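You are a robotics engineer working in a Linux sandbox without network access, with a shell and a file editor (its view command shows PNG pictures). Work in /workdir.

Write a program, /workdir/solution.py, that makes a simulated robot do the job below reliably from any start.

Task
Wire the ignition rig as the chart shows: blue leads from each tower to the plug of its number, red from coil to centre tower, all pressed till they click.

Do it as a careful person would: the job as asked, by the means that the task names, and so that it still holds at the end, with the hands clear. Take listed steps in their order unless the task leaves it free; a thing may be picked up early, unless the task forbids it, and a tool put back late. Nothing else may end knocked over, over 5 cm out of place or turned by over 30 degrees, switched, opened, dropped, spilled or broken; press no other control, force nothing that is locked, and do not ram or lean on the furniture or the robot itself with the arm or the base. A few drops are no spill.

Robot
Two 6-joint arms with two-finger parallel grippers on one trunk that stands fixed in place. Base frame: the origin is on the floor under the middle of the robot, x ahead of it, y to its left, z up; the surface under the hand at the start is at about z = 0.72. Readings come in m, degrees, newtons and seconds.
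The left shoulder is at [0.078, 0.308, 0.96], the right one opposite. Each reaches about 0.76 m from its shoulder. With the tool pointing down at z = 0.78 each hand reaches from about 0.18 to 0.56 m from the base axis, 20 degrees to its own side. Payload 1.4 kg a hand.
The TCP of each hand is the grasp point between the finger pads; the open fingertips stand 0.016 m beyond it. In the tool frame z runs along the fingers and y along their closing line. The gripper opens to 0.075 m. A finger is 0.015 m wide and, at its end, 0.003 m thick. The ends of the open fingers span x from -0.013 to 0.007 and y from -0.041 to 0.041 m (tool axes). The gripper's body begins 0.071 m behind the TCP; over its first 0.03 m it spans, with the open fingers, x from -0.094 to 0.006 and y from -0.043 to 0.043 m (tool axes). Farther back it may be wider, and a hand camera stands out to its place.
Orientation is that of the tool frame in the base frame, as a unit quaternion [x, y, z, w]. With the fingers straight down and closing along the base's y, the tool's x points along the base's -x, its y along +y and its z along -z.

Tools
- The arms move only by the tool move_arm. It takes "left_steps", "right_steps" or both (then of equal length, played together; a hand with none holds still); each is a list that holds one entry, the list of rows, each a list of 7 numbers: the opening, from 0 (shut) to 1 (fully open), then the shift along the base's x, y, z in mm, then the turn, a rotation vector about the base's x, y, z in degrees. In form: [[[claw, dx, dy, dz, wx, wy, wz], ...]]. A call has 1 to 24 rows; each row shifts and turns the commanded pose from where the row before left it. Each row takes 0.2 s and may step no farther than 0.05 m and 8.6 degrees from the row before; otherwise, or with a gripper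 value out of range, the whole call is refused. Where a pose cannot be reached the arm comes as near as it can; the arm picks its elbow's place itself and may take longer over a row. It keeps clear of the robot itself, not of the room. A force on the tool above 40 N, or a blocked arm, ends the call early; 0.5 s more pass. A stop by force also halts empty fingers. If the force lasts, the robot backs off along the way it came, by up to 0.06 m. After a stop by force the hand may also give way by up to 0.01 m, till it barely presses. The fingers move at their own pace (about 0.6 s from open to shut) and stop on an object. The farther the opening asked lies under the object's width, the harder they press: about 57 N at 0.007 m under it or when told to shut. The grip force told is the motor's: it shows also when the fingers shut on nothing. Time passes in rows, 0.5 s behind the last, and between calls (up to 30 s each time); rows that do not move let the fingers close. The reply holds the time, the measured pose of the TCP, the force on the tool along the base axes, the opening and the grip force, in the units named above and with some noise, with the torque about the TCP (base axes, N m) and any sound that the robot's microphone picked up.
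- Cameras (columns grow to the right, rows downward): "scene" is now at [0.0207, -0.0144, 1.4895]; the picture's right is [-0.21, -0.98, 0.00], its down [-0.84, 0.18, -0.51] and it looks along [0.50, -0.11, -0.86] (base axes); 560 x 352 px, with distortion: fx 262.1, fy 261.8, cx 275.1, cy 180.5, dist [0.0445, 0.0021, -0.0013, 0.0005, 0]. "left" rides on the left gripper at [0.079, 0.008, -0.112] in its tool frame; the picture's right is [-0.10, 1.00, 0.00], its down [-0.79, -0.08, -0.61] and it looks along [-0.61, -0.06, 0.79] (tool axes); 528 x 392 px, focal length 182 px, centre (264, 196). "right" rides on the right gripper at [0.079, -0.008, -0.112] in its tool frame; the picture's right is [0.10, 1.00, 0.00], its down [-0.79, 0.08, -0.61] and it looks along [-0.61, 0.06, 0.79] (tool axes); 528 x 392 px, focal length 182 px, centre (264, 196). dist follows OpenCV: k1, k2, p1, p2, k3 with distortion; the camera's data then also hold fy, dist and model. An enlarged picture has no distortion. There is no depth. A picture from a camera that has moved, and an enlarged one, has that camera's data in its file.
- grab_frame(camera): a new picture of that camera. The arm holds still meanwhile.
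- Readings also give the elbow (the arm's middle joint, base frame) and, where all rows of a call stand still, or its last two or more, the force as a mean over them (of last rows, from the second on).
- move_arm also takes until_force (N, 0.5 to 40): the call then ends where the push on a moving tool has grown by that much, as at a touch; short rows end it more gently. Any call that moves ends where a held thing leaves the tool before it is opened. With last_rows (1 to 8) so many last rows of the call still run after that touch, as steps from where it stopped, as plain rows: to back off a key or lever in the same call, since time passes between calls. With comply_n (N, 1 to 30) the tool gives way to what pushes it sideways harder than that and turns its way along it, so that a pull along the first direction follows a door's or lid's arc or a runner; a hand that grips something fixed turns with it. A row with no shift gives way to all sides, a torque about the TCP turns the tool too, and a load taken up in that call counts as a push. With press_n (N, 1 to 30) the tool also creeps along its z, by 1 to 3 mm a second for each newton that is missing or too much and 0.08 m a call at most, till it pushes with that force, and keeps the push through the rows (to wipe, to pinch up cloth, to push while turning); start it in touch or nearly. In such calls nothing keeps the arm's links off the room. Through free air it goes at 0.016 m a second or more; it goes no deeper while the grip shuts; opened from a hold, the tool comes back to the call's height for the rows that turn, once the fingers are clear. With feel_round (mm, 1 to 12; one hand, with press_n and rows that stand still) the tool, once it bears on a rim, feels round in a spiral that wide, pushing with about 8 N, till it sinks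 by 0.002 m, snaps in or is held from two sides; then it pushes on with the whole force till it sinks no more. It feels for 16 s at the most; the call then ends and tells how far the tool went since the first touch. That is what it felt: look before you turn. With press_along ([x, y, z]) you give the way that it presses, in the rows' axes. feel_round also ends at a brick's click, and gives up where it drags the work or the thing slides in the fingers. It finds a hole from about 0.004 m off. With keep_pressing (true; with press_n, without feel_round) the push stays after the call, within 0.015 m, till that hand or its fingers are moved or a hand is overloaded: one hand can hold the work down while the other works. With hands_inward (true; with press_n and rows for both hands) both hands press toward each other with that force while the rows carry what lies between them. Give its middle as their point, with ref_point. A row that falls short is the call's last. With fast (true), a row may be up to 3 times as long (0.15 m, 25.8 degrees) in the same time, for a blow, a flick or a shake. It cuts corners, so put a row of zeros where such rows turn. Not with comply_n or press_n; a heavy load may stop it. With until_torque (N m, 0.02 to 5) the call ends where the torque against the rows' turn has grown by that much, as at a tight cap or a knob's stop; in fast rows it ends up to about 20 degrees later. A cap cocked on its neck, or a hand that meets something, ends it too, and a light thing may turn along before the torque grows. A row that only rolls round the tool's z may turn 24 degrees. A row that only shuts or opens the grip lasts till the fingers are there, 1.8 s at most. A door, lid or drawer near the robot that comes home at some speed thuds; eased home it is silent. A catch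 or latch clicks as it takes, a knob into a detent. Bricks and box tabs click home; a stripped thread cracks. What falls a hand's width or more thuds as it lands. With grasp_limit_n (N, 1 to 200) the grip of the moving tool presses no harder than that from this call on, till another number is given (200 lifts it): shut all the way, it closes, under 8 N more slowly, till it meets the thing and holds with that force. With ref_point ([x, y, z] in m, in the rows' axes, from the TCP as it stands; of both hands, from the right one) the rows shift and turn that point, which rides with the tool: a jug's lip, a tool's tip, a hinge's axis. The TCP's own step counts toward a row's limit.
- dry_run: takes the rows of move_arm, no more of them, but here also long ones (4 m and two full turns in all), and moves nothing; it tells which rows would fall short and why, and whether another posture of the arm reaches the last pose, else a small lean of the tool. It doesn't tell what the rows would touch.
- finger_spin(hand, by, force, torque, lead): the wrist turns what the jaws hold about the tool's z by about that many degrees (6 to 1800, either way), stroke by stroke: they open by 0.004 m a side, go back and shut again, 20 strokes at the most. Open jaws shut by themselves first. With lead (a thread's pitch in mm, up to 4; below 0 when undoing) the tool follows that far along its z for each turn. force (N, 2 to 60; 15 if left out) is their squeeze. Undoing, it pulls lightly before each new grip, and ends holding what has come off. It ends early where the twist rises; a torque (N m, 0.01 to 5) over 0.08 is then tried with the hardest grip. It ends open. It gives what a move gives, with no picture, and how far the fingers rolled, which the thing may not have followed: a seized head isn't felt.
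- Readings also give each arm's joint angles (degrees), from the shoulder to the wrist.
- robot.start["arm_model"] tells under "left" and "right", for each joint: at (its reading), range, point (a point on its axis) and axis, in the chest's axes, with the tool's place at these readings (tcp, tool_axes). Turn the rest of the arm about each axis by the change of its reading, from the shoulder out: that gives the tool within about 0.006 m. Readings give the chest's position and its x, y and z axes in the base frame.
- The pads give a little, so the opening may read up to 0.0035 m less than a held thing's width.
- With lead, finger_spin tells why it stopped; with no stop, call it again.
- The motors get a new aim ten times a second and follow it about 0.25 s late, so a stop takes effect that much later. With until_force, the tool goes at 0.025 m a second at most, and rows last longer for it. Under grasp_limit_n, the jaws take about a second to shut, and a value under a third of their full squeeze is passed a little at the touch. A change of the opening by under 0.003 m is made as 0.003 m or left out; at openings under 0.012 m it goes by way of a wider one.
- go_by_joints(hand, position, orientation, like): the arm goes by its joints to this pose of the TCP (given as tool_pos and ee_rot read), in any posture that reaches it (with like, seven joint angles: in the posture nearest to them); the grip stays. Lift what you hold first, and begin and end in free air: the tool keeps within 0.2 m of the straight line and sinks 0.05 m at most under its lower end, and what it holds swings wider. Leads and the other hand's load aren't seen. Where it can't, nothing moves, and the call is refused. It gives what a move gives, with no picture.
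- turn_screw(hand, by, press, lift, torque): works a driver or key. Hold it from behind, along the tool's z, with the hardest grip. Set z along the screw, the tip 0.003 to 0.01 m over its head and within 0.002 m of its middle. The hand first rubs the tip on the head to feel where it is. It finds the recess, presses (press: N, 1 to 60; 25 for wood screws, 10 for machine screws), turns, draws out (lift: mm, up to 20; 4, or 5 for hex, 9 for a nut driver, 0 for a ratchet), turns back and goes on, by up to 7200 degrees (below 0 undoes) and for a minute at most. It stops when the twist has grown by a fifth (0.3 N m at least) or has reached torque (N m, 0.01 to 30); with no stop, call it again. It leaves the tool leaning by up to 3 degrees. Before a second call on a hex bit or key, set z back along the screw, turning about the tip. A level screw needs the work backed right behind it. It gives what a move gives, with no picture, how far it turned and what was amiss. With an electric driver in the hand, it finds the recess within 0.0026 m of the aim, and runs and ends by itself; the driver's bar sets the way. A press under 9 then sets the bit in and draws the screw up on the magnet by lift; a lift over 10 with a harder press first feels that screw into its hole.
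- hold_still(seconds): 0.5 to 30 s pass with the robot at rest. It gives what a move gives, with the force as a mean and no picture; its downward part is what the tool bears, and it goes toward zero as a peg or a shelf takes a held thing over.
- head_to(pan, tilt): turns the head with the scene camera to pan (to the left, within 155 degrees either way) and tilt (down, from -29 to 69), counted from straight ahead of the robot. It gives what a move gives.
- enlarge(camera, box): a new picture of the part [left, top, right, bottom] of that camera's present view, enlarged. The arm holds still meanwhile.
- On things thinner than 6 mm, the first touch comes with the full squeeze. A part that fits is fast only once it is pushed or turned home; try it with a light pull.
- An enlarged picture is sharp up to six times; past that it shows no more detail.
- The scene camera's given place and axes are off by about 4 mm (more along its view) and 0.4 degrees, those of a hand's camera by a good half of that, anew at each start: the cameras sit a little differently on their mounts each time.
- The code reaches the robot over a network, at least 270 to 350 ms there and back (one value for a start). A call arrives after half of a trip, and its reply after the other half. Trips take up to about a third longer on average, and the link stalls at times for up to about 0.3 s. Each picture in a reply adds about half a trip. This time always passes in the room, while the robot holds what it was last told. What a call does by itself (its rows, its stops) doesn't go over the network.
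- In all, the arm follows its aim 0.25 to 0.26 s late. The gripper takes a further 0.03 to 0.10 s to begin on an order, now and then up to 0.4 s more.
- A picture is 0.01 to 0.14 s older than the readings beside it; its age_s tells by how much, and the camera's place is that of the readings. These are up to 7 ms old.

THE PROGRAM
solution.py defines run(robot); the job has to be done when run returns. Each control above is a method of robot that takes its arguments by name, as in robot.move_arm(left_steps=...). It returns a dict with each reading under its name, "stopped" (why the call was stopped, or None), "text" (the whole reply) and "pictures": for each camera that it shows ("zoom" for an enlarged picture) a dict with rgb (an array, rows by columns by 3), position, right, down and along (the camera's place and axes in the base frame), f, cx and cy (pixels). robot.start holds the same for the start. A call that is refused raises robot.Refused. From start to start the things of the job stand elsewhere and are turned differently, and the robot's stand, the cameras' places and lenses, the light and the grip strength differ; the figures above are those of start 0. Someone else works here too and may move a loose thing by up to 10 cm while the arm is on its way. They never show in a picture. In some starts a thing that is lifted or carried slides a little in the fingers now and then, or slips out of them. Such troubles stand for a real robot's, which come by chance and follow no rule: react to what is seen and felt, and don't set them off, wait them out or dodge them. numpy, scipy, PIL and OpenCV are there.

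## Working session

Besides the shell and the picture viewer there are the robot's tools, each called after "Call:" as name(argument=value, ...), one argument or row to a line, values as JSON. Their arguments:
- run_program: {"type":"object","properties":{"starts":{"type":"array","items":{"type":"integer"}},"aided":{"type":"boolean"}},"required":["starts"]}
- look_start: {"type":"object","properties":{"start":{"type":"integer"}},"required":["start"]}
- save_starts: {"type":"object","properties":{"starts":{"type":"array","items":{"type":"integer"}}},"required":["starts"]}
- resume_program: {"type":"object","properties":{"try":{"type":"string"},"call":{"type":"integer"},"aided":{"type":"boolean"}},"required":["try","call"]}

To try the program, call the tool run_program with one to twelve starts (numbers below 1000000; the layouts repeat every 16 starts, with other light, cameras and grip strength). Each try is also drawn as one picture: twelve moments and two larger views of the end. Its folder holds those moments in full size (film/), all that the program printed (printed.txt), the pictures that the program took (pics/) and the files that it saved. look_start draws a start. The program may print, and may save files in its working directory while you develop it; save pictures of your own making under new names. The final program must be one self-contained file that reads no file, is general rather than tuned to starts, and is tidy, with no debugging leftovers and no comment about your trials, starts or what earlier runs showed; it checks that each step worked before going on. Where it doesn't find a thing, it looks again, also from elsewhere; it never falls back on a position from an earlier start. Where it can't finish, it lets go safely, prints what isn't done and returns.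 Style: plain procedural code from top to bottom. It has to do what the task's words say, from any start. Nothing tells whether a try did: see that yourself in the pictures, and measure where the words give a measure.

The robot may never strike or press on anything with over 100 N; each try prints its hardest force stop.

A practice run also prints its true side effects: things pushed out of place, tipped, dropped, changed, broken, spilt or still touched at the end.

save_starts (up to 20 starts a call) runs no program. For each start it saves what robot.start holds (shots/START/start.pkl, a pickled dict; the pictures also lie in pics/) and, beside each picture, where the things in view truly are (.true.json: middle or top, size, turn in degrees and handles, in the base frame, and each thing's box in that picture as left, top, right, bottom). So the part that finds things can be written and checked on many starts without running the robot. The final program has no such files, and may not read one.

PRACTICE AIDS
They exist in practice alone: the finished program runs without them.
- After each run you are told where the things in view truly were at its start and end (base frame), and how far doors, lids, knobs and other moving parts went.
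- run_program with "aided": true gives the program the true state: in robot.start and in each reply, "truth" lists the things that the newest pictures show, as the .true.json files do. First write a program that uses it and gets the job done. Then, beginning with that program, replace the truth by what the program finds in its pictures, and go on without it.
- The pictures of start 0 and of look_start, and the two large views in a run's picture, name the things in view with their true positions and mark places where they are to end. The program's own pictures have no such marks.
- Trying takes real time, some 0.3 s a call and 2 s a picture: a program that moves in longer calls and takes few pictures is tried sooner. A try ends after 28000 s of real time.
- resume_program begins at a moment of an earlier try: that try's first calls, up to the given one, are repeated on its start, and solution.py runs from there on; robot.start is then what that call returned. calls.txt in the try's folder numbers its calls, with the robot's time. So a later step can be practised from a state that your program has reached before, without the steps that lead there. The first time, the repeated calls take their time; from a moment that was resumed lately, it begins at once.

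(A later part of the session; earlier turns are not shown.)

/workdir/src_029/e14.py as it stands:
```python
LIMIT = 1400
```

```bash
cd /workdir && cat src/p6_pick.py src/p7_plan.py
```

```text
# ---------------------------------------------------------------- picking a lead up by its cable

PICK_OPENING = 0.018
FINGERTIPS = np.array([[x, y * (PICK_OPENING / 2 + 0.001), 0.016] for x in (-0.007, 0.005) for y in (-1, 1)])


def backed(T, distance):
    """The tool's pose drawn back along its fingers."""
    return shifted(T, -np.asarray(distance)[..., None] * T[..., :3, 2])


def holds_cable(hand):
    return 0.0025 < opening(hand) < 0.0075


def pinch_poses(line):
    """Ways to pinch a cable, as tool poses, their places on the line and their costs."""
    k, sign, tilt, lean = (a.ravel() for a in np.meshgrid(
        np.arange(2, len(line) - 2), (1, -1), np.radians([-20, 0, 15, 30, 42]), np.radians([-36, -18, 0, 18, 36])))
    along = unit(line[k + 2] - line[k - 2])
    T = frame(-UP, sign[:, None] * along, line[k]) @ pose(turn(0, lean) @ turn(1, -tilt), np.zeros(3))
    T = T @ pose(np.eye(3), [0.001, 0, -0.007])
    sunk = np.maximum(-0.0035 - bench_distance(carry(T, FINGERTIPS)).min(-1), 0) / -T[:, 2, 2]
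    from_end = STEP * np.minimum(k, len(line) - 1 - k)
    cost = 0.6 * tilt ** 2 + 2.2 * lean ** 2 + 3 * along[:, 2] ** 2 + 60 * sunk + 200 * np.maximum(0.11 - from_end, 0) ** 2
    good = (sunk < 0.0085) & (np.abs(along[:, 2]) < 0.75)
    return backed(T, sunk)[good], k[good], cost[good]


def best_pinch(line, others, hands):
    """The cheapest way to pinch a cable without meeting the others: its cost, the hand and the pose."""
    T, k, cost = pinch_poses(line)
    ends = np.vstack([[l[e] + 0.02 * unit(l[e] - l[n]) for e, n in ((0, 2), (-1, -3))] for l in [line] + others])
    cost = cost + 60 * np.maximum(0.04 - norm(line[k, None] - ends).min(1), 0)
    points = np.vstack([line] + others)
    local = carry(inverse(T), points)
    near = box_distance(np.abs(local[..., 0] + 0.002) - 0.008, np.abs(local[..., 1]) - PICK_OPENING / 2 - 0.003, local[..., 2] - 0.016)
    near[:, :len(line)][np.abs(np.arange(len(line)) - k[:, None]) < 8] = 1
    cost = cost + 250 * np.maximum(0.012 - near.min(1), 0)
    cost = cost + 1.5 * sum(norm(line[k] - place) < 0.025 for place in S.missed)
    best = (np.inf, None, None)
    for hand in hands:
        q, above = joints_for(hand, T), joints_for(hand, backed(T, 0.055))
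        room = np.minimum(np.minimum(joint_room(hand, q), joint_room(hand, above)), q[:, 2] - 0.4)
        index = np.flatnonzero(room > 0.05)
        total = cost[index] + 2 * np.maximum(0.25 - room[index], 0)
        index, total = index[np.argsort(total)[:400]], np.sort(total)[:400]
        if len(index):
            gaps = room_gaps(hand, q[index], PICK_OPENING)
            body, fingers = gaps[:, 2 * len(FINGER_BALLS):].min(1), gaps[:, :2 * len(FINGER_BALLS)].min(1)
            total = total + 60 * np.maximum(0.025 - body, 0) + 99 * ((body < 0.008) | (fingers < -0.006))
            total = total + 40 * np.maximum(0.015 - strand_gap(hand, q[index], PICK_OPENING), 0)
            if total.min() < best[0]:
                best = (total.min(), hand, T[index[total.argmin()]])
    return best


def times_covered(line, others):
    """How many other cables lie across this one."""
    count = 0
    for other in others:
        apart = denser(other)[:, None] - line
        crossing = norm(apart[..., :2]) < 0.005
        count += crossing.any() and apart[crossing][:, 2].max() > 0.003
    return count


def on_rig(points):
    """From 0 to 1, how likely it is that plugged cables will come to lie over the points."""
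    x, y, _ = np.moveaxis(to_rig(points), -1, 0)
    return np.clip(1 - box_distance(np.abs(x - 0.02) - 0.14, np.abs(y) - 0.14, -1.0) / 0.04, 0, 1)


def is_plugged(line):
    tails = [carry(B, TAIL_END) for B in S.plugged.values()]
    if any(norm(line - tail).min() < 0.015 for tail in tails):
        return True
    return len(S.strands) > 0 and np.mean(cKDTree(S.strands).query(line)[0] < 0.006) > 0.5


def lift_by_cable(hand, T, lines, colour):
    """Pinch the cable at the tool's pose T, after a close look at where it lies now, and lift it."""
    S.claw[hand] = PICK_OPENING
    if not travel({hand: joints_for(hand, backed(T, 0.055))}):
        return False
    glide({hand: backed(T, 0.035)})
    settle(hand, backed(T, 0.035), tolerance=0.002)
    points = np.vstack(lines)
    points = points[norm(points - T[:3, 3]) < 0.04]
    view = look(hand, points, 0.02)
    steps = np.arange(-0.01, 0.0101, 0.001)
    shifts = (steps[:, None, None] * T[:3, 1] + steps[::2, None] * T[:3, 0]).reshape(-1, 3)
    score = cable_score([view], [ridge(view, colour)], points + shifts[:, None]).clip(-0.2).mean(1)
    k = (score - 2000 * dot(shifts, shifts)).argmax()
    if score[k] < 0.3:
        return False
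    T = shifted(T, shifts[k] * [1, 1, 0])
    settle(hand, backed(T, 0.02), tolerance=0.0015)
    glide({hand: T}, 0.04)
    set_grip(hand, 0.0)
    if holds_cable(hand):
        glide({hand: shifted(T, 0.03 * UP)}, 0.04)
    if holds_cable(hand):
        return True
    S.missed.append(T[:3, 3])
    set_grip(hand, PICK_OPENING)
    glide({hand: backed(T, 0.055)})
    return False


def pick_from(centre, half, colour):
    """Pick the lead that is easiest to get from a patch of the bench. Gives the hand that holds it, or None."""
    looker = min(SIDE, key=lambda hand: norm(centre[:2] - [0.06, 0.3 * SIDE[hand]]))
    views = survey(looker, centre, half)
    found = {kind: trace_cables(views, kind, on_bench) for kind in ("blue", "red")}
    options = []
    for line in found[colour]:
        if len(line) > (10 if colour == "blue" else 22) and not is_plugged(line):
            others = [other for other in found["blue"] + found["red"] if other is not line]
            cost, hand, T = best_pinch(line, others, SIDE)
            cost += 1.5 * times_covered(line, others) + 8 * max(0.27 - STEP * len(line), 0) - 2.5 * on_rig(line).max()
            options.append((cost, len(options), hand, T))
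    keep('pick', views, found, options)
    say('options', [round(o[0], 1) for o in options])
    if not options or min(options)[0] > 50:
        return None
    _, _, hand, T = min(options)
    rest(OTHER[hand])
    return hand if lift_by_cable(hand, T, found[colour], colour) else None


# ---------------------------------------------------------------- planning how the boots go in
# A grip is the tool's pose in the frame of the boot whose tail it holds.

GRIP_POINT = np.array([-0.0165, 0.0, -0.0045])
RELEASE_OPENING = 0.02
STIFFNESS = np.array([300.0, 300.0, 300.0, 11.0, 10.0, 9.0])  # of the joints, N m per radian
HEADINGS = np.radians(np.arange(-180, 180, 10))
LEANS, TILTS = (a.ravel() for a in np.meshgrid(np.radians(np.r_[-160:-60:20, -60:61:10, 80:181:20]), np.radians([-15, 0, 10, 20, 30])))
REGRIP_COST = 6.0
GRIPS = (pose(turn(0, LEANS) @ turn(1, -TILTS), GRIP_POINT - np.outer(0.003 * np.abs(TILTS) + 0.0017 * np.abs(np.sin(LEANS)), [1, 0, 0]))
         @ pose(np.eye(3), [0.001, 0.0, -0.006]))


def seated(name, angle):
    """Pose of a boot that is home in a socket, with its tail heading that way."""
    return frame(-UP, -heading(np.asarray(angle, float)), socket_place(name) + BARREL_BASE * UP)


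def yielding(hand, q, point):
    """How far the joints must be aimed beyond q for each newton that a point of the tool is to push along x, y and z."""
    T = forward(hand, q[..., None, :] + 1e-4 * np.eye(7, 6))
    places = dot(T[..., :3, :3], point[..., None, None, :]) + T[..., :3, 3]
    return (places[..., :6, :] - places[..., 6:, :]) / 1e-4 / STIFFNESS[:, None]


def pressing_costs(hand, T, point, width):
    """How awkward it is for a hand to press down with a point of its tool at the poses T."""
    q, point = joints_for(hand, T), np.broadcast_to(point, T.shape[:-2] + (3,))
    room = np.minimum(joint_room(hand, q), joint_room(hand, joints_for(hand, shifted(T, 0.04 * UP))))
    room = np.minimum(np.minimum(room, joint_room(hand, q - 25 * yielding(hand, q, point)[..., 2]) + 0.05), np.nan_to_num(q[..., 2]) - 0.38)
    good, cost = room > 0.06, np.full(room.shape, 99.0)
    if good.any():
        gaps = room_gaps(hand, q[good], width)
        body, fingers = gaps[:, 2 * len(FINGER_BALLS):].min(1), gaps[:, :2 * len(FINGER_BALLS)].min(1)
        strut = unit(point[good] + TCP_FROM_WRIST + [0, 0, 0.04])
        cost[good] = (12 * np.maximum(0.3 - room[good], 0) ** 2 + 2.5 * (1 + dot(T[good][:, 2, :3], strut))
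                      + 100 * np.maximum(0.025 - body, 0) + 250 * np.maximum(0.004 - fingers, 0)
                      + 99 * ((body < 0.006) | (fingers < -0.002))
                      + 25 * np.maximum(0.008 - strand_gap(hand, q[good], width), 0))
    return cost


def seating_costs(hand, name, grips):
    """For each grip and heading of the tail, how awkward it is for the hand to put a boot into a socket."""
    boots = seated(name, HEADINGS)
    tail_gap = bench_distance(carry(boots, TAIL_END - np.outer([0, 0.012, 0.025], [1, 0, 0]))).min(1)
    slant = np.arccos(unit(PIN_TIP - (grips @ mount(hand))[:, :3, 3])[:, 2:])  # seen from straight above, the boot hides its pin
    return (pressing_costs(hand, boots @ grips[:, None], carry(inverse(grips), PIN_TIP)[:, None], RELEASE_OPENING)
            + 100 * np.maximum(0.014 - tail_gap, 0) + 99 * (tail_gap < 0.006)
            + 80 * np.maximum(0.6 - slant, 0) ** 2 + 15 * np.maximum(slant - 0.95, 0) ** 2)


def loop_shapes(names):
    """For each pair of tail headings, the curve that a lead's cable would roughly take, seen from above."""
    ways = heading(HEADINGS)[:, :2]
    a, b = (socket_place(name)[:2] - TAIL_END[0] * ways for name in names)
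    t = np.linspace(0, 1, 25)[:, None]
    chord = (1 - t) ** 2 * (1 + 2 * t) * a[:, None, None] + t ** 2 * (3 - 2 * t) * b[:, None]
    bulge = t * (1 - t) ** 2 * ways[:, None, None] + t ** 2 * (1 - t) * ways[:, None]
    size = np.full(chord.shape[:2] + (1, 1), 0.3)
    for _ in range(8):
        length = norm(np.diff(chord + size * bulge, axis=2)).sum(2)
        size = np.clip(size + 1.5 * (0.87 * CABLE_LENGTH - length)[..., None, None], 0.05, 1.2)
    return chord + size * bulge


def loop_costs(names):
    """For each pair of tail headings, how sharply the cable bends and how near it comes to free sockets."""
    curves = loop_shapes(names)
    steps = np.diff(curves, axis=2)
    bends = np.arccos(np.clip(dot(unit(steps[:, :, 1:]), unit(steps[:, :, :-1])), -1, 1))
    cost = 0.004 * np.minimum(bends ** 2 / np.maximum(norm(steps[:, :, 1:]), 0.008), 150).sum(2)
    for name in SOCKETS:
        if name not in S.plugged:
            part = {names[0]: slice(8, None), names[1]: slice(-8)}.get(name, slice(None))
            nearest = norm(curves[:, :, part] - socket_place(name)[:2]).min(2)
            cost = cost + (0.8 if name in ("coil", "centre tower") else 2.0) * np.exp(-(nearest / 0.028) ** 2)
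    return cost


def make_plan(names, colour):
    """Costs of all the ways to put in one lead, for both ways to share its sockets out between the hands."""
    plan = SimpleNamespace(names=names, colour=colour, shares=[dict(zip(SIDE, pair)) for pair in (names, names[::-1])])
    leftward = socket_place(names[1])[1] - socket_place(names[0])[1]
    loop = loop_costs(names)
    plan.loop = np.array([loop + 10 * max(leftward, 0), loop.T + 10 * max(-leftward, 0)])
    plan.seating = {hand: np.array([seating_costs(hand, share[hand], GRIPS) for share in plan.shares]) for hand in SIDE}
    plan.failed = {name: np.zeros(len(HEADINGS)) for name in names}
    return plan


def off_heading(angle):
    """How far each of the headings is from an angle."""
    return np.abs((HEADINGS - angle + np.pi) % (2 * np.pi) - np.pi)


def tail_heading(B):
    return np.arctan2(-B[1, 0], -B[0, 0])


def hand_costs(plan, hand):
    """For each share and heading of the tail, the cost of a hand's part: with the grip that it has, and with a new one."""
    costs = np.full((2, 2, len(HEADINGS)), 99.0)
    for k, share in enumerate(plan.shares):
        name = share[hand]
        if name in S.plugged:
            costs[0, k] *= (off_heading(tail_heading(S.plugged[name])) > 0.09) | (hand in S.held)
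            continue
        if hand in S.held:
            costs[0, k] = plan.failed[name] + seating_costs(hand, name, inverse(S.held[hand])[None])[0]
        again = REGRIP_COST * (hand in S.held) * (3 if any(name in S.plugged for name in plan.names) else 1)
        costs[1, k] = 0.5 * plan.failed[name] + plan.seating[hand][k].min(0) + again
    return costs


def heading_costs(plan):
    """Cost for each share and each pair of tail headings (left, right)."""
    return plan.loop + hand_costs(plan, "left").min(0)[:, :, None] + hand_costs(plan, "right").min(0)[:, None]


def best_seating(plan):
    """The cheapest way to go on: its cost, and for each hand the socket, the tail's heading and whether it must grip anew."""
    cost = heading_costs(plan)
    k, *ways = index = np.unravel_index(cost.argmin(), cost.shape)
    return SimpleNamespace(cost=cost.min(), index=index, sockets=plan.shares[k], angles=dict(zip(SIDE, HEADINGS[ways])),
                           anew=[hand for hand, way in zip(SIDE, ways) if hand in S.held and hand_costs(plan, hand)[:, k, way].argmin()])


def grip_costs(plan, hand):
    """For each of the grips that a free hand may take, how much more than the best one it costs to go on with."""
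    others = heading_costs(plan).min(2 if hand == "left" else 1) - plan.seating[hand].min(1)
    cost = (plan.seating[hand] + others[:, None]).min((0, 2)).reshape(len(set(TILTS)), -1)
    cost = np.minimum(cost - cost.min(), REGRIP_COST)
    cost = (0.5 * cost + 0.5 * ndimage.uniform_filter(cost, 3, mode="nearest")).ravel() + 2 * (TILTS - 0.2) ** 2
    return cost - cost.min()
```

```bash
cd /workdir && cat src/p8_air.py
```

```text
# ---------------------------------------------------------------- taking the boots of a hanging lead

TAKE_OPENING = 0.04
STAND_OFF = 0.07
HANG = CABLE_LENGTH + 0.02


def hang_line(holder, q):
    """Top and bottom of the space in which a lead may hang from a hand."""
    top = forward(holder, q)[..., :3, 3]
    return top, top - HANG * UP


def hanging(holder):
    """The gaps that a lead hanging from a hand needs on a way."""
    def gaps(q):
        top, bottom = hang_line(holder, q[holder])
        return (np.minimum(bench_distance(bottom), trunk_distance(bottom)) - 0.04,
                sight_gap(top, bottom, *arm_balls(OTHER[holder], q[OTHER[holder]], FULL_OPENING)) - 0.09)
    return gaps


def off_table(points):
    """How much nearer to the table's edges or the chart the points are than a falling lead should be."""
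    x, y, _ = np.moveaxis(to_rig(points), -1, 0)
    return np.maximum(np.abs(x - 0.04) - 0.07, 0) + np.maximum(np.abs(y - 0.05) - 0.23, 0)


def hoist(hand):
    """Draw a pinched lead up, as straight as the arm allows, until it hangs free."""
    now, place = joints(hand), tool(hand)[:3, 3]
    q = now + S.random.normal(0, 0.4, (300, 6)) * [0, 0, 0, 1, 0.5, 0.5]
    tops = np.r_[place[:2], 1.08] + S.random.normal(0, 0.03, (300, 3)) * [1, 1, 0]
    q = reach_for(hand, q - [0, 0.4, 0.1, 0, 0, 0], tops)
    tops = forward(hand, q)[:, :3, 3]
    cost = (8 * norm(tops - np.r_[place[:2], 1.08]) + 4 * off_table(tops) + 0.3 * norm(q - now)
            + 20 * np.maximum(0.15 - np.minimum(joint_room(hand, q), q[:, 2] - 0.35), 0)
            + 50 * np.maximum(0.04 - room_gaps(hand, q, 0.0).min(-1), 0))
    return travel({hand: q[cost.argmin()]}, 0.07, lambda q: ())


def holding_cost(hand, T, q):
    """How poor a place and posture are for holding a lead up."""
    return 10 * off_table(T[:, :3, 3]) + 15 * np.maximum(0.2 - np.minimum(joint_room(hand, q), np.nan_to_num(q[:, 2]) - 0.35), 0)


def holding_poses(hand, count):
    """Random poses in which a hand holds a lead up between the arms and leaves room for the other hand."""
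    s = SIDE[hand]
    yaw, pitch = s * S.random.uniform(-1.7, 0.2, count), S.random.uniform(0.0, 1.0, count)
    R = turn(2, yaw) @ turn(1, np.pi / 2 + pitch) @ turn(2, S.random.uniform(-2.0, 2.0, count))
    T = pose(R, [0.43, 0.03 * s, 1.25 if hand in S.held else 1.21] + S.random.normal(size=(count, 3)) * [0.05, 0.06, 0.03])
    q = joints_for(hand, T)
    cost = holding_cost(hand, T, q) + 12 * np.maximum((1.27 if hand in S.held else 1.2) - T[:, 2, 3], 0)
    if hand in S.held:  # a cable that leaves the tail upward may fall across the gripper
        cost = cost + 4 * np.maximum(-(T @ S.held[hand])[:, 2, 0] - 0.2, 0) + 2 * np.maximum(0.25 - pitch, 0)
    else:
        cost = cost + 3 * np.maximum(np.abs(R[:, 2, 0]) - 0.15, 0) + 0.5 * np.abs(yaw + 1.1 * s) + np.abs(pitch - 0.35)
    return T[cost < 3], q[cost < 3], cost[cost < 3]


def present(hand, lower_side=None):
    """Hold a lead up, with the given direction of the tool pointing down as far as it can, or else in any new way."""
    T, q, cost = holding_poses(hand, 6000)
    if lower_side is None:
        cost = cost + 1.5 * np.cos(norm(rotvec(T[:, :3, :3] @ tool(hand)[:3, :3].T))) + 0.5 * S.random.normal(size=6) @ q.T
    else:
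        cost = cost + 2 * T[:, 2, :3] @ lower_side + 0.5 * np.abs(q[:, 4] - np.pi / 2)
    return len(q) and travel({hand: q[cost.argmin()]}, 0.12, hanging(hand))


def views_of_lead(holder, middle):
    """Pictures of a hanging lead from the free hand's camera, at places far apart, and from the scene camera."""
    hand = OTHER[holder]
    S.claw[hand] = FULL_OPENING
    ends = middle + 0.13 * np.vstack([np.eye(3), -np.eye(3)])
    options = viewing_poses(hand, middle, 0.34, 0.44, (-0.3, 0.5), 14000)
    options = options[sight_gap(middle + 0.05 * UP, middle - 0.15 * UP, *arm_balls(hand, options, FULL_OPENING)) > 0.15]
    eyes = (forward(hand, options) @ mount(hand))[:, :3, 3]
    hidden = sight_gap(eyes, middle, *arm_balls(holder, joints(holder), 0.01)) < 0.03
    sides = unit(eyes - middle)
    visited, views = [unit(camera_now("scene")[:3, 3] - middle)], []
    for _ in range(6):
        if len(views) == 3 or not len(options):
            break
        novelty = np.min([norm(sides - side) for side in visited], 0).clip(max=0.8)
        k = (novelty - 0.1 * norm(options - joints(hand)) - 0.4 * hidden).argmax()
        visited.append(sides[k])
        if travel({hand: options[k]}, extra=hanging(holder)):
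            views.append(look(hand, ends, 0.04))
    return views[::-1] + [look("scene", ends, 0.04)]


def scan_lead(holder, colour):
    """Look at the hanging lead. Gives its free boots, points all over it, and whether other leads hang on it."""
    top = tool(holder)[:3, 3]
    held = tool(holder) @ S.held[holder] if holder in S.held else None
    views = views_of_lead(holder, top - 0.07 * UP if held is None else carry(held, [-0.06, 0, 0]) - 0.13 * UP)
    keep('air', views, holder, colour)
    if len(views) < 3:
        return [], top[None], False

    def around(points):
        return (norm(points[..., :2] - top[:2]) < 0.22) & (points[..., 2] < top[2] + 0.12) & (points[..., 2] > 0.9)

    def free(points):
        return around(points) & (True if held is None else norm(points - carry(held, PIN_MIDDLE)) > 0.025)

    boots = find_boots(views, colour, free)
    lines = [boot.line for boot in boots] + trace_cables(views, colour, around)
    other_colour = "red" if colour == "blue" else "blue"
    tangled = len(boots) > (2 if held is None else 1) or any(len(boot.line) > 16 for boot in find_boots(views, other_colour, free))
    if held is not None:
        tangled |= any(norm(boot.line - carry(held, TAIL_END)).min() > CABLE_LENGTH - STEP * len(boot.line) + 0.05 for boot in boots)
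    say('scan', [(round(b.share, 2), 6 * len(b.line) - 6) for b in boots], 'tangled' * int(tangled))
    pins = [carry(boot.pose, np.outer([-0.3, 0.3, 1], PIN_TIP)) for boot in boots]
    return [boot.pose for boot in boots], np.vstack([top] + lines + pins), tangled


def lead_gap(hand, q, points):
    """Gap between an arm with its fingers ready and points of a lead, for each of several cases."""
    centres, radii = arm_balls(hand, q, TAKE_OPENING)
    square = dot(centres, centres)[:, :, None] + dot(points, points)[:, None] - 2 * centres @ np.swapaxes(points, 1, 2)
    return (np.sqrt(np.maximum(square, 0)) - radii[:, None]).min((1, 2))


def hanging_twist(B):
    """The heading at which a cable would end up that leaves a boot's tail and bends straight down."""
    tail = -B[..., :3, 0]
    axis = np.cross(tail, -UP)
    pin = (rotation(unit(axis) * np.arccos(-tail[..., 2:].clip(-1, 1))) @ B[..., :3, 2:3])[..., 0]
    return np.arctan2(pin[..., 1], pin[..., 0])


def holder_moves(holder):
    """Ways to move the holding hand: joint angles, how the lead would move, the cost, and whether that is a guess."""
    T, count = tool(holder), 2500
    yaws = S.random.uniform(-2.2, 2.2, count)
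    places = [0.43, 0.0, 1.27 if holder in S.held else 1.22] + S.random.normal(size=(count, 3)) * [0.06, 0.09, 0.045]
    level = pose(turn(2, yaws) @ T[:3, :3], places)
    q = joints_for(holder, level)
    cost = holding_cost(holder, level, q) + 0.1 * np.abs(yaws)
    usable = np.flatnonzero(cost < 3)[:450]
    tilted, tilted_q, tilted_cost = (part[:250] for part in holding_poses(holder, count))
    moves = tilted @ inverse(T)
    if holder in S.held:
        twist = hanging_twist(tilted @ S.held[holder]) - hanging_twist(T @ S.held[holder])
        root = carry(S.held[holder], [-0.07, 0, 0])
        moves = pose(turn(2, twist), carry(tilted, root)) @ pose(np.eye(3), -carry(T, root))
    return (np.vstack([q[usable], tilted_q]), np.vstack([level[usable] @ inverse(T), moves]),
            np.r_[cost[usable], 0.5 * tilted_cost + 1.6 + 1.5 * (1 - moves[:, 2, 2])],
            np.arange(len(usable) + len(moves)) >= len(usable))


def snag_costs(takes, points):
    """For each pose of the tool, how much of a lead lies where the fingers pass as they come in and shut."""
    x, y, z = np.moveaxis(carry(inverse(takes), points), -1, 0)
    within = np.minimum(0.021 - z, np.minimum(0.011 - x, x + 0.012 + 0.65 * (0.016 - z)))
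    aside = 7 * np.clip((np.abs(y) - 0.005) / 0.008, 0, 1)
    threaded = 12 * np.clip(-(z + 0.004) / 0.008, 0, 1) * np.clip((x + 0.022) / 0.02, 0, 1)
    return (np.clip(within / 0.006, 0, 1) * np.maximum(aside, threaded) * (np.abs(y) < TAKE_OPENING / 2 + 0.015)).max(1)


def choose_take(holder, boots, points, grip_cost):
    """The cheapest way for the free hand to get one of the boots, with a move of the holding hand."""
    hand = OTHER[holder]
    q, moves, move_cost, guessed = holder_moves(holder)
    best = SimpleNamespace(cost=np.inf)
    for B in boots:
        first = grip_cost + snag_costs(B @ GRIPS, points)
        grips = np.argsort(first)[:70]
        takes = moves[:, None] @ B @ GRIPS[grips]
        near, far = joints_for(hand, takes), joints_for(hand, backed(takes, STAND_OFF))
        room = np.minimum(np.minimum(joint_room(hand, near), joint_room(hand, far) + 0.08), np.nan_to_num(near[..., 2]) - 0.4)
        behind = -carry(inverse(B @ GRIPS[grips]), points.mean(0))[:, 2]
        cost = (move_cost[:, None] + first[grips]
                + 30 * np.maximum(0.3 - room, 0) ** 2 + 99 * (room < 0.1)
                + 25 * np.maximum((0.97 if holder in S.held else 1.11) - takes[..., 2, 3], 0) + 10 * off_table(takes[..., :3, 3])
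                + 20 * np.maximum(behind - 0.02, 0) * (holder not in S.held))
        order = np.argsort(cost + S.random.uniform(0, 1.5, cost.shape), None)[:700]
        m, g = np.unravel_index(order[cost.ravel()[order] < 50], cost.shape)
        if not len(m):
            continue
        cost, others = cost[m, g], carry(moves[m], points[norm(points - carry(B, GRIP_POINT)) > 0.035])
        for postures in (near[m, g], far[m, g]):
            gap = np.minimum(arms_gap(hand, postures, TAKE_OPENING, q[m], 0.01), room_gaps(hand, postures, TAKE_OPENING).min(1))
            cost = cost + 60 * np.maximum(0.04 - gap, 0) + 99 * (gap < 0.018) + 100 * np.maximum(0.018 - lead_gap(hand, postures, others), 0)
        k = cost.argmin()
        if cost[k] < best.cost:
            best = SimpleNamespace(cost=cost[k], boot=B, index=grips[g[k]], guessed=guessed[m[k]],
                                   goals={holder: q[m[k]], hand: far[m[k], g[k]]})
    return best


def refit_boot(views, colour, start, spread, trust):
    """Fit a boot from a start and, if little of its outline is found, from starts rolled about its pin and its tail."""
    found, shares, _ = fit_boot(views, colour, start, spread, trust)
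    if shares[0] < 0.7:
        for twist in ([0, 0, 0.6], [0, 0, -0.6], [0.35, 0, 0], [-0.35, 0, 0]):
            other, other_shares, _ = fit_boot(views, colour, found @ pose(rotation(twist), np.zeros(3)), spread, trust)
            if other_shares.sum() > shares.sum() + 0.08:
                found, shares = other, other_shares
    return found, shares


def follow_boot(hand, colour, B, doubt):
    """Look at a hanging boot that should be near the pose B until it is found at rest. Gives its pose or None."""
    still = False
    for _ in range(5):
        views = boot_views(hand, B, 0.012 + 2 * doubt)
        spread = np.r_[[doubt] * 3, [0.06 + 10 * doubt] * 3]
        tries = S.random.normal(size=(4000, 6)) * spread
        start = likely_boots(views, colour, B @ pose(rotation(tries[:, 3:]), tries[:, :3]), 1)[0] if doubt > 0.004 else B
        found, shares = refit_boot(views, colour, start, np.minimum(spread, [0.003] * 3 + [0.15] * 3), 1.5 * spread)
        keep('hand', views, found); d = inverse(B) @ found
        say('   follow', shares.round(2), (d[:3, 3] * 1000).round(1), np.degrees(rotvec(d[:3, :3])).round())
        if shares.max() > 0.4 and shares[0] > 0.2:
            moved = norm(carry(found, GRIP_POINT) - carry(B, GRIP_POINT))
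            if moved < 0.002 or (still and moved < 0.004):
                return found
            B, doubt, still = found, np.clip(moved / 2, 0.003, 0.008), True
        else:
            doubt = min(1.5 * doubt, 0.015)
    return None


def holds_boot(hand):
    return 0.0072 < opening(hand) < 0.0135


def measure_grip(hand, colour, doubt):
    """Find anew how the boot sits in the fingers. Gives whether the pictures showed it there."""
    views = boot_views(hand, tool(hand) @ S.held[hand], 0.012)
    spread = np.array([doubt, doubt, doubt, 0.2, 0.12, 0.08])
    found, shares, _ = fit_boot(views, colour, tool(hand) @ S.held[hand], spread, spread, GRIP_POINT)
    keep('hand', views, found); d = inverse(tool(hand) @ S.held[hand]) @ found
    say('   grip', hand, shares.round(2), ((carry(d, GRIP_POINT) - GRIP_POINT) * 1000).round(1), np.degrees(rotvec(d[:3, :3])).round())
    if shares[0] > 0.35:
        S.held[hand] = inverse(tool(hand)) @ found
    return shares[0] > 0.35


def let_go(hand, width, distance=0.05):
    """Open the fingers and draw them back."""
    S.held.pop(hand, None)
    set_grip(hand, width)
    T = tool(hand)
    for way in (backed(T, distance), shifted(backed(T, distance / 2), distance / 2 * UP), backed(T, distance / 2)):
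        if joint_room(hand, joints_for(hand, way)) > 0:
            return not glide({hand: way}, 0.08)
    return False


def close_in(hand, colour, B, grip, doubt):
    """Bring the fingers round a hanging boot's tail, looking again on the way, and shut them."""
    for distance in (0.03, 0.0):
        B = follow_boot(hand, colour, B, doubt)
        if B is None or glide({hand: backed(B @ grip, distance)}, 0.06):
            return False
        settle(hand, backed(B @ grip, distance), tolerance=0.002 if distance else 0.001)
        doubt = 0.003
    set_grip(hand, 0.0)
    S.held[hand] = inverse(tool(hand)) @ B
    say('closed', opening(hand))
    return holds_boot(hand) and measure_grip(hand, colour, 0.002)


def take_boot(holder, plan):
    """Get the free hand a boot of the lead that hangs from the holder. Gives what went wrong, or None."""
    hand = OTHER[holder]
    grip_cost, missed = grip_costs(plan, hand), 0.0
    for attempt in range(8):
        if not (holds_boot(holder) if holder in S.held else holds_cable(holder)):
            return "lost"
        boots, points, tangled = scan_lead(holder, plan.colour)
        if tangled:
            return "tangled"
        take = choose_take(holder, boots, points, grip_cost + missed)
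        say('take cost %.1f' % take.cost, *([take.guessed, np.degrees([LEANS[take.index], TILTS[take.index]]).round()] if take.cost < 99 else []))
        if take.cost > 7.5 + attempt:
            present(holder)
            continue
        if take.guessed:
            travel({holder: take.goals[holder]}, 0.12, hanging(holder))
            continue
        B, carried = inverse(tool(holder)) @ take.boot, carry(inverse(tool(holder)), points)
        S.claw[hand] = TAKE_OPENING
        if not travel(take.goals, 0.12, lambda q: [lead_gap(hand, q[hand], carry(forward(holder, q[holder]), carried)) - 0.04]):
            continue
        wait(1.5)
        if close_in(hand, plan.colour, tool(holder) @ B, GRIPS[take.index], 0.008):
            say('plan cost %.1f' % heading_costs(plan).min())
            if holder not in S.held:
                rest_of_lead = carry(inverse(tool(hand)) @ tool(holder), carried.mean(0))
                let_go(holder, TAKE_OPENING, STAND_OFF)
                present(hand, unit(unit(rest_of_lead) - S.held[hand][:3, 0]))
            return None
        missed = missed + 1.2 * np.exp(-((LEANS - LEANS[take.index]) / 0.35) ** 2)
        let_go(hand, TAKE_OPENING, STAND_OFF)
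    return "no grip"


def lay_down(hand):
    """Lay the hanging lead out on the table beside the rig, and let go of it."""
    rest(OTHER[hand])
    count, y = 4000, 0.245 if hand == "left" else -0.23
    way = S.random.choice([-1, 1])
    spots = [0.05 + 0.07 * way, y, TABLE_Z + 0.045] + S.random.normal(size=(count, 3)) * [0.03, 0.01, 0]
    T = frame(S.random.normal(0, 0.45, (count, 3)) - UP, S.random.normal(size=(count, 3)), carry(rig_pose(), spots))
    high = shifted(T, rig_pose()[:3, :3] @ [-0.13 * way, 0, 0.27])
    q, above = joints_for(hand, T), joints_for(hand, high)
    room = np.minimum(np.minimum(joint_room(hand, q), joint_room(hand, above)), np.nan_to_num(q[:, 2]) - 0.35)
    q, above = q[room > 0.05][:500], above[room > 0.05][:500]
    if len(q):
        gap = np.minimum(room_gaps(hand, q, TAKE_OPENING).min(1), strand_gap(hand, q, TAKE_OPENING))
        k = (0.3 * norm(above - joints(hand)) + 100 * np.maximum(0.025 - gap, 0)).argmin()
        travel({hand: above[k]}, 0.1, lambda q: ())
        travel({hand: q[k]}, 0.07, lambda q: ())
    let_go(hand, TAKE_OPENING, STAND_OFF)
    rest(hand)
```

```bash
cd /workdir && cat src/p9_wire.py src/dev_tail.py src/e14.py; cat t45.py; cat lib.py; cat lg.sh lg2.sh
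```

```text
# ---------------------------------------------------------------- the job

JOBS = [(("tower %d" % n, "plug %d" % n), "blue") for n in (1, 2, 5, 6, 3, 4)] + [(("coil", "centre tower"), "red")]
TRIES = 30
PATCH = np.array([0.2, 0.15])


def colour_at(name):
    return "red" if name in ("coil", "centre tower") else "blue"


def patch_to_search(colour, searched):
    """The middle of the patch where the scene camera sees the most loose cable and the least has been searched."""
    rest(*SIDE)
    view = look("scene", carry(rig_pose(), [[x, y, TABLE_Z] for x in (-0.2, 0.35) for y in (-0.4, 0.45)]), 0.0)
    image = ridge(view, colour)
    for line in S.plugged_lines:
        explain([view], [image], line, 0.008)
    seen = at_height(view, crest_pixels(image, 2000), TABLE_Z + 0.01)
    seen = seen[bench_distance(seen) > -0.04]
    weight, seen = 1 + 3 * on_rig(seen) * (len(S.plugged) < 6), to_rig(seen)[:, :2]
    centres = np.array([(x, y) for x in np.arange(-0.04, 0.2, 0.03) for y in np.arange(-0.26, 0.29, 0.03)])
    amount = np.exp(-(((seen - centres[:, None]) / (0.8 * PATCH)) ** 4).sum(-1)) @ weight + 30 * np.abs(centres[:, 1])
    for place in searched:
        amount = amount * (1 - 0.5 * np.exp(-(norm(centres - to_rig(place)[:2]) / 0.15) ** 2))
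    return carry(rig_pose(), np.r_[centres[amount.argmax()], TABLE_Z + 0.005])


def fetch(colour):
    """Pick a loose lead up by its cable. Gives the hand that holds it, or None."""
    searched = []
    for _ in range(8):
        searched.append(patch_to_search(colour, searched))
        hand = pick_from(searched[-1], PATCH, colour)
        say('pick', to_rig(searched[-1]), hand)
        if hand:
            return hand
    return None


def inspect():
    """Look the rig over: strike off the sockets that are seen to be empty, and trace the plugged cables."""
    hand = max(SIDE, key=lambda hand: SIDE[hand] * rig_pose()[1, 3])
    rest(OTHER[hand])
    views = survey(hand, carry(rig_pose(), [0.02, 0.0, 0.79]), [0.2, 0.2])
    ridges = {colour: [ridge(view, colour) for view in views] for colour in ("blue", "red")}
    S.plugged_lines = []
    for name, B in list(S.plugged.items()):
        if max(find_hole(view, socket_place(name), 0.004)[1] for view in views) > 0.38:
            say('EMPTY', name)
            del S.plugged[name]
            continue
        options = seated(name, tail_heading(B) + np.radians(np.arange(-45, 46, 5)))
        stubs = carry(options, TAIL_END - np.outer([0.002, 0.005, 0.008], [1, 0, 0]))
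        B = S.plugged[name] = options[cable_score(views, ridges[colour_at(name)], stubs).mean(1).argmax()]
        S.plugged_lines.append(trace_from_boot(views, ridges[colour_at(name)], B))
    S.strands = np.vstack([np.zeros((0, 3))] + S.plugged_lines)
    keep('rig', views)
    say('inspect', [6 * len(l) - 6 for l in S.plugged_lines])


def wire(names, colour):
    """Put in one lead, starting afresh from whatever state a mishap leaves. Gives whether it is in."""
    plan = make_plan(names, colour)
    for _ in range(TRIES):
        for hand in [hand for hand in S.held if not holds_boot(hand)]:
            say('lost', hand, opening(hand))
            let_go(hand, TAKE_OPENING)
        home = [name for name in names if name in S.plugged]
        checkpoint(names=names)
        if len(home) == 2:
            return True
        if len(home) + len(S.held) == 2:
            seat_boot(plan)
        elif home:
            unplug(home[0], colour)
        else:
            holder = next(iter(S.held), None) or fetch(colour)
            if holder is None:
                break
            if tool(holder)[2, 3] < 1.15:
                rest(OTHER[holder])
                hoist(holder)
                present(holder, -S.held[holder][:3, 0] if holder in S.held else np.zeros(3))
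            trouble = take_boot(holder, plan)
            say('take', trouble)
            if trouble == "lost":
                let_go(holder, TAKE_OPENING)
            elif trouble:
                lay_down(holder)
    return False


def set_up(robot):
    begin(robot)
    rest(*SIDE)
    if not find_rig():
        return False
    find_chart()
    choose_rests()
    calibrated = []
    for hand in SIDE:
        calibrated.append(calibrate_arm(hand) or calibrate_arm(hand))
        rest(hand)
    say('set up', calibrated, S.calibration[:4], np.round(S.chart, 3))
    return all(calibrated)


def open_jobs():
    return [(names, colour) for names, colour in JOBS if not all(name in S.plugged for name in names)]


def free_hands():
    """Put down whatever the hands hold."""
    holders = list(S.held) or [hand for hand in SIDE if holds_cable(hand)]
    for hand in holders[1:]:
        let_go(hand, TAKE_OPENING)
    for hand in holders[:1]:
        if len(S.plugged) % 2:
            let_go(hand, TAKE_OPENING)
        else:
            lay_down(hand)


def wire_all():
    for _ in range(3):
        for names, colour in open_jobs():
            say('JOB', names)
            if not wire(names, colour):
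                say('JOB FAILED')
                free_hands()
            inspect()


def run(robot):
    try:
        if set_up(robot):
            wire_all()
        else:
            print("The rig could not be found and measured.")
    except robot.Refused as refusal:
        print("The robot refused a call:", refusal)
        free_hands()
    rest(*SIDE)
    for names, colour in open_jobs():
        print("Not done: the %s lead from %s to %s." % (colour, *names))

# ================= development only
import pickle, os, time, sys, glob
np.set_printoptions(precision=4, suppress=True, linewidth=200)
_call = call
LIMIT = 1e9
class Enough(Exception): pass
DEV = SimpleNamespace(n=0, log=[], t0=time.process_time())
def call(name, **arguments):
    if S.last['time_s'] > LIMIT: say('TIME'); raise Enough()
    r = _call(name, **arguments); DEV.n += 1
    if r.get('stopped'): say('STOP', r['stopped'].split('hand)')[-1][:70])
    known = ('left', 'right', 'time_s', 'chest', 'head', 'stopped', 'text', 'pictures', 'truth')
    extra = {a: b for a, b in r.items() if not a.startswith(known + ('stops so',)) and 'times' not in a and a != 'taken'}
    if extra: say(str(extra)[:200])
    if r.get('stopped') and 'blocked' in r['stopped']: keep('blocked')
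    return r
def say(*a):
    import re
    t = re.sub(r'np\.\w+\(([^)]*)\)', r'\1', ' '.join(str(x) for x in a)).replace("'", '')
    print('[%d %.0fs cpu%.0f]' % (DEV.n, S.last['time_s'], time.process_time() - DEV.t0), t, flush=True, file=open('log.txt', 'a'))
def checkpoint(tag='', **more):
    d = {k: v for k, v in vars(S).items() if k != 'robot'}; d['last'] = {a: b for a, b in S.last.items() if a != 'pictures'}
    pickle.dump((d, more), open('ck_%04d%s.pkl' % (DEV.n, tag), 'wb')); say('checkpoint', tag)
def restore(robot, path):
    d, more = pickle.load(open(glob.glob('/workdir/runs/' + path + '*.pkl')[0], 'rb')); vars(S).update(d); S.robot = robot
    DEV.n = int(path.split('ck_')[1][:4])
    return more
def savelog(): pickle.dump(DEV.log, open('log.pkl', 'wb'))
def auto(robot):
    for f in sorted(glob.glob('/workdir/runs/*/ck_*.pkl'), reverse=True):
        d, more = pickle.load(open(f, 'rb'))
        if abs(d['last']['time_s'] - robot.start['time_s']) < 3 and all(np.allclose(d['last'][h + '_tool_pos'], robot.start[h + '_tool_pos'], atol=6e-4) for h in SIDE):
            S.pops = 0; vars(S).update(d); S.robot = robot; take_readings(robot.start); DEV.n = int(f.split('ck_')[1][:4]); print('restored', f)
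            return more
    raise RuntimeError('no checkpoint')
def keep(tag, *things):
    def strip(x):
        if isinstance(x, (list, tuple)): return type(x)(strip(y) for y in x)
        if isinstance(x, SimpleNamespace): return SimpleNamespace(**{k: v for k, v in vars(x).items() if k != 'colours'})
        return x
    st = {k: v for k, v in vars(S).items() if k not in ('robot', 'scene', 'hand_view')}; st['last'] = {a: b for a, b in S.last.items() if a != 'pictures'}
    pickle.dump((strip(things), st), open('keep_%04d_%s.pkl' % (DEV.n, tag), 'wb'))
def F(h): return np.array(S.last.get(h + '_mean force', S.last[h + '_force']))
_run = run
def run(robot):
    try:
        if robot.start['time_s'] > 1:
            more = auto(robot)
            if ONE: wire(more['names'], colour_at(more['names'][0]))
            else: wire_all()
            rest(*SIDE)
        else: _run(robot)
    except Enough: pass
    print('plugged', len(S.plugged), 'time', int(S.last['time_s']), 'calls', DEV.n)
ONE = False
ONE = False
LIMIT = 1500
from lib import *
import re
def tip_shown(view, B):
    """How brassy, and how much like a cable, the picture is at the pin's tip."""
    sight = unit(carry(B, PIN_TIP) - view.T[:3, 3])
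    along = unit(B[:3, 2] - sight * dot(sight, B[:3, 2]))
    pixels = project(view, carry(B, PIN_TIP) + np.outer([0.0007, 0, -0.0007, -0.0015], along))
    maps = colours(view)
    return sample(maps["brass"], pixels[None])[0], sample(np.maximum(maps["blue"], maps["red"]), pixels[None]).mean()
for s in sys.argv[2:]:
    L=[re.sub(r' +',' ',l.strip()) for l in open(f'runs/{sys.argv[1]}_start{s}/log.txt')]
    last=-9;done=False;pre=None
    for l in L:
        if 'hover' in l: done=False; q3=l.split()[-1]; pre=None
        if '] pin' in l and not done:
            n=int(l[1:].split()[0])
            v,B,hole=kept(f'runs/{sys.argv[1]}_start{s}/keep_{n:04d}_pin.pkl')
            contact = n-last==3 and pre is not None
            if contact: B=tool(v.camera)@S.held[v.camera]
            off=carry(B,PIN_TIP)-hole; sight=carry(B,PIN_TIP)-v.T[:3,3]; flat=off-sight*off[2]/sight[2]
            u=unit(sight*[1,1,0]); w=np.cross(UP,u); a,b=tip_shown(v,B)
            if contact:
                done=True
                print(s,n,'q3',q3,'sl %.0f'%np.degrees(np.arccos(-unit(sight)[2])),'pre',(np.array([pre@u,pre@w,pre[2]])*1000).round(1),a0.round(1),'u %.1f v %.1f z %.1f'%(flat@u*1000,flat@w*1000,off[2]*1000),l.split()[-2],a.round(1),'CABLE' if b>.2 else '')
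            last=n; pre=off; a0=a[1]
import pickle,glob,json,sys,time,os
for _f in sorted(glob.glob('/workdir/src/p[1-9]_*.py')): exec(compile(open(_f).read(),_f,'exec'))
np.set_printoptions(precision=4,suppress=True,linewidth=200)
def state(path):
    d,more=pickle.load(open(glob.glob('/workdir/runs/'+path+'*.pkl')[0],'rb')); take_readings(d['last']); vars(S).update(d); return more
def pic(f,cam):
    f=glob.glob('/workdir/runs/'+f+'*.png')[0]
    c=json.load(open(f[:-4]+'.json')); c['rgb']=cv2.imread(f)[...,::-1].copy(); return make_view(cam,c)
def draw_boot(view,T,k=2,half=0.04,size=400,im=None):
    pts,nr,sh=boot_outline(unit(T[:3,3]-view.T[:3,3])@T[:3,:3])
    c=project(view,T[:3,3]); k=size/(2*half*view.f/depth(view,T[:3,3]))
    M=np.array([[k,0,size/2-k*c[0]],[0,k,size/2-k*c[1]]])
    im=cv2.warpAffine(view.rgb,M,(size,size),flags=cv2.INTER_CUBIC)
    im=(255*(im/255.)**0.7).astype(np.uint8)
    for p,cl in zip(project(view,carry(T,pts[sh])),OUTLINE_COLOUR[sh]):
        u=M@np.r_[p,1]; cv2.circle(im,(int(u[0]*8),int(u[1]*8)),9,[(0,255,0),(255,0,255),(255,255,0)][cl],-1,cv2.LINE_AA,3)
    return im
def sheet(ims,cols,out='/workdir/v/a.png',labels=None):
    h=max(i.shape[0] for i in ims); w=max(i.shape[1] for i in ims); rows=-(-len(ims)//cols)
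    M=np.zeros((rows*h,cols*w,3),np.uint8)
    for n,i in enumerate(ims):
        i=i.copy()
        if labels: cv2.putText(i,str(labels[n]),(3,14),0,0.45,(255,255,0),1,cv2.LINE_AA)
        M[n//cols*h:n//cols*h+i.shape[0],n%cols*w:n%cols*w+i.shape[1]]=i
    cv2.imwrite(out,M[...,::-1])
PAL=[(255,255,0),(0,255,0),(255,0,255),(0,255,255),(255,128,0),(255,255,255),(128,255,128),(255,128,128),(0,0,0)]
def draw_lines(view,lines):
    im=view.rgb.copy()
    for n,l in enumerate(lines):
        u=project(view,l); cv2.polylines(im,[(u*8).astype(np.int32)],False,PAL[n%9],1,cv2.LINE_AA,3)
        for e in (0,-1): cv2.circle(im,tuple(u[e].astype(int)),3,PAL[n%9],1)
        cv2.putText(im,'%d'%(len(l)*6-6),tuple(u[len(u)//2].astype(int)+3),0,0.4,PAL[n%9],1,cv2.LINE_AA)
    return im
def F(h): return np.array(S.last[h+"_force"])
def kept(f):
    things,st=pickle.load(open(f,'rb')); take_readings(st['last']); vars(S).update(st); return things
def keep(*a): pass
def say(*a): print(*a)
#!/bin/bash
D='   boot |checkpoint|   follow|   grip|heard|first touch'
grep -v -E "${3:-$D}" /workdir/runs/$1_start$2/log.txt | sed -E 's/ cpu[0-9]*\]/]/; s/ +/ /g; s/np.float64\(([^)]*)\)/\1/g; s/stopped in row [0-9]+ \([a-z]+ hand\)//; s/; the commanded pose.*//' | tr -d "'" | cut -c1-130
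#!/bin/bash
r=$1; shift
for s in "$@"; do echo; echo "== $s"; ./lg.sh $r $s '   boot |checkpoint|   follow|   grip|first touch|   pin|   push|   top|   way|   hover|   pull|   land|options|SINK|waits|plan cost|take None|closed 0.0(09|10|11)|snap|set up' | sed -E 's/the force on the tool passed its limit at//; s/\(the readings.*//; s/^\[([0-9]+) ([0-9]+)s\]/\1:/; s/left/L/g; s/right/R/g; s/take cost/tc/; s/False/F/; s/True/T/; s/eased (.) \[([^]]*)\].*/eased \1/; s/pick \[ ?([-0-9.]{4})[0-9]* +([-0-9.]{5})[^]]*\]/pick \1 \2/; s/\.0([,}])/\1/g' | tr '\n' '|'; done; echo
```

```bash
cd /workdir && ./lg.sh 030 5 '   boot |checkpoint|   follow|first touch' | awk -F'[][ ]' '$2>=250 && $2<=350' | cut -c1-140
```

```text
[255 583s] closed 0.0107
[258 583s] grip left [0.45 0.58 0.64] [-0.5 -0.9 3.9] [-1. -3. -1.]
[258 583s] plan cost 3.5
[258 583s] take None
[258 583s] waits {left: 1.0, right: 0.2}
[258 583s] seat left tower 1 {left: -90.0, right: -80.0} cost 3.5 [-59. 3. 2.]
[258 583s] way 91 0.0
[262 596s] grip left [0.76 0.33] [ 0.1 -0.4 -0.2] [-4. -2. -0.]
[263 598s] hover [ 0.8 -1.2 0.6] [-6. 11. 1.] q3 57
[264 598s] pin [ 3.3 5.8 21.5] read [ 0.2 3.9 23.1] 0.71 0.86
[266 601s] pin [4. 3.3 8.2] read [ 1.3 -0.1 7.9] 0.68 0.84
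[268 603s] pin [-1.3 0.7 7.2] read [-0.9 0.5 6.6] 0.62 0.84
[271 609s] pin [-0.6 -0.1 -6. ] read [-1.7 -0.6 -8.5] 0.44 -0.1
[273 614s] pin [-0.9 -0.1 -6. ] read [-0.9 0.4 -9.4] 0.45 -0.14
[273 614s] SINK True
[274 616s] push 11 [ 1.3 0.5 -1.4] [-1. -3. 15.]
[275 619s] push 15 [ 0.6 0.6 -4.8] [ 1. -4. 19.]
[276 622s] push 19 [-0.8 1.4 -8.8] [-0. -2. 26.]
[277 625s] push 22 [ -2.3 2.4 -13.7] [ 0. -2. 28.]
[278 628s] eased False [ 1.4 1.7 -10.5] [-5. 6. 8.]
[280 630s] press tower 1 2.1
[283 634s] top [0.44] [-17.3 -3. 10.1]
[285 637s] top [0.4] [-15.8 -4.7 7.2]
[287 639s] top [0.42] [-13.4 -6.8 4.9]
[289 641s] top [0.42] [-10.7 -8.2 5.4]
[291 643s] top [0.47] [-9.8 -9.1 5.1]
[294 645s] top [0.46 0.09] [ -8.6 -10.7 4.6]
[297 648s] top [0.48 0.2 ] [ -7.7 -10.6 5.3]
[300 650s] top [0.47 0.57] [ -4.5 -11.4 6.5]
[301 653s] {heard: thud}
[302 656s] press tower 1 1.7
[305 660s] top [0.25] [-11.1 8.3 12.9]
[307 662s] top unseen [0.02]
[308 662s] top unseen [-0.01]
[309 662s] top [0.33] [-7.2 1.5 5.5]
[311 666s] top [0.3] [-4. -4. 1.8]
[313 668s] top [0.29] [-4. -3.2 3.7]
[315 669s] top [0.32] [-2.1 -6.7 1.6]
[317 671s] top [0.28] [-4.4 -2.8 4.4]
[319 675s] press tower 1 1.4
[323 678s] top unseen [0.19 0.03]
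[325 678s] top unseen [0.18 0.02]
[327 678s] top unseen [0.16 0.02]
[329 678s] top unseen [0.16 0.02]
[331 678s] top unseen [0.17 0.06]
[333 678s] top unseen [0.17 0.03]
[335 678s] top unseen [0.17 0.04]
[337 678s] top unseen [0.17 0.03]
[338 688s] seat failed
[339 692s] STOP : the force on the tool passed its limit at 40 N (the readings are fro
[340 694s] STOP : the force on the tool passed its limit at 40 N (the readings are fro
```

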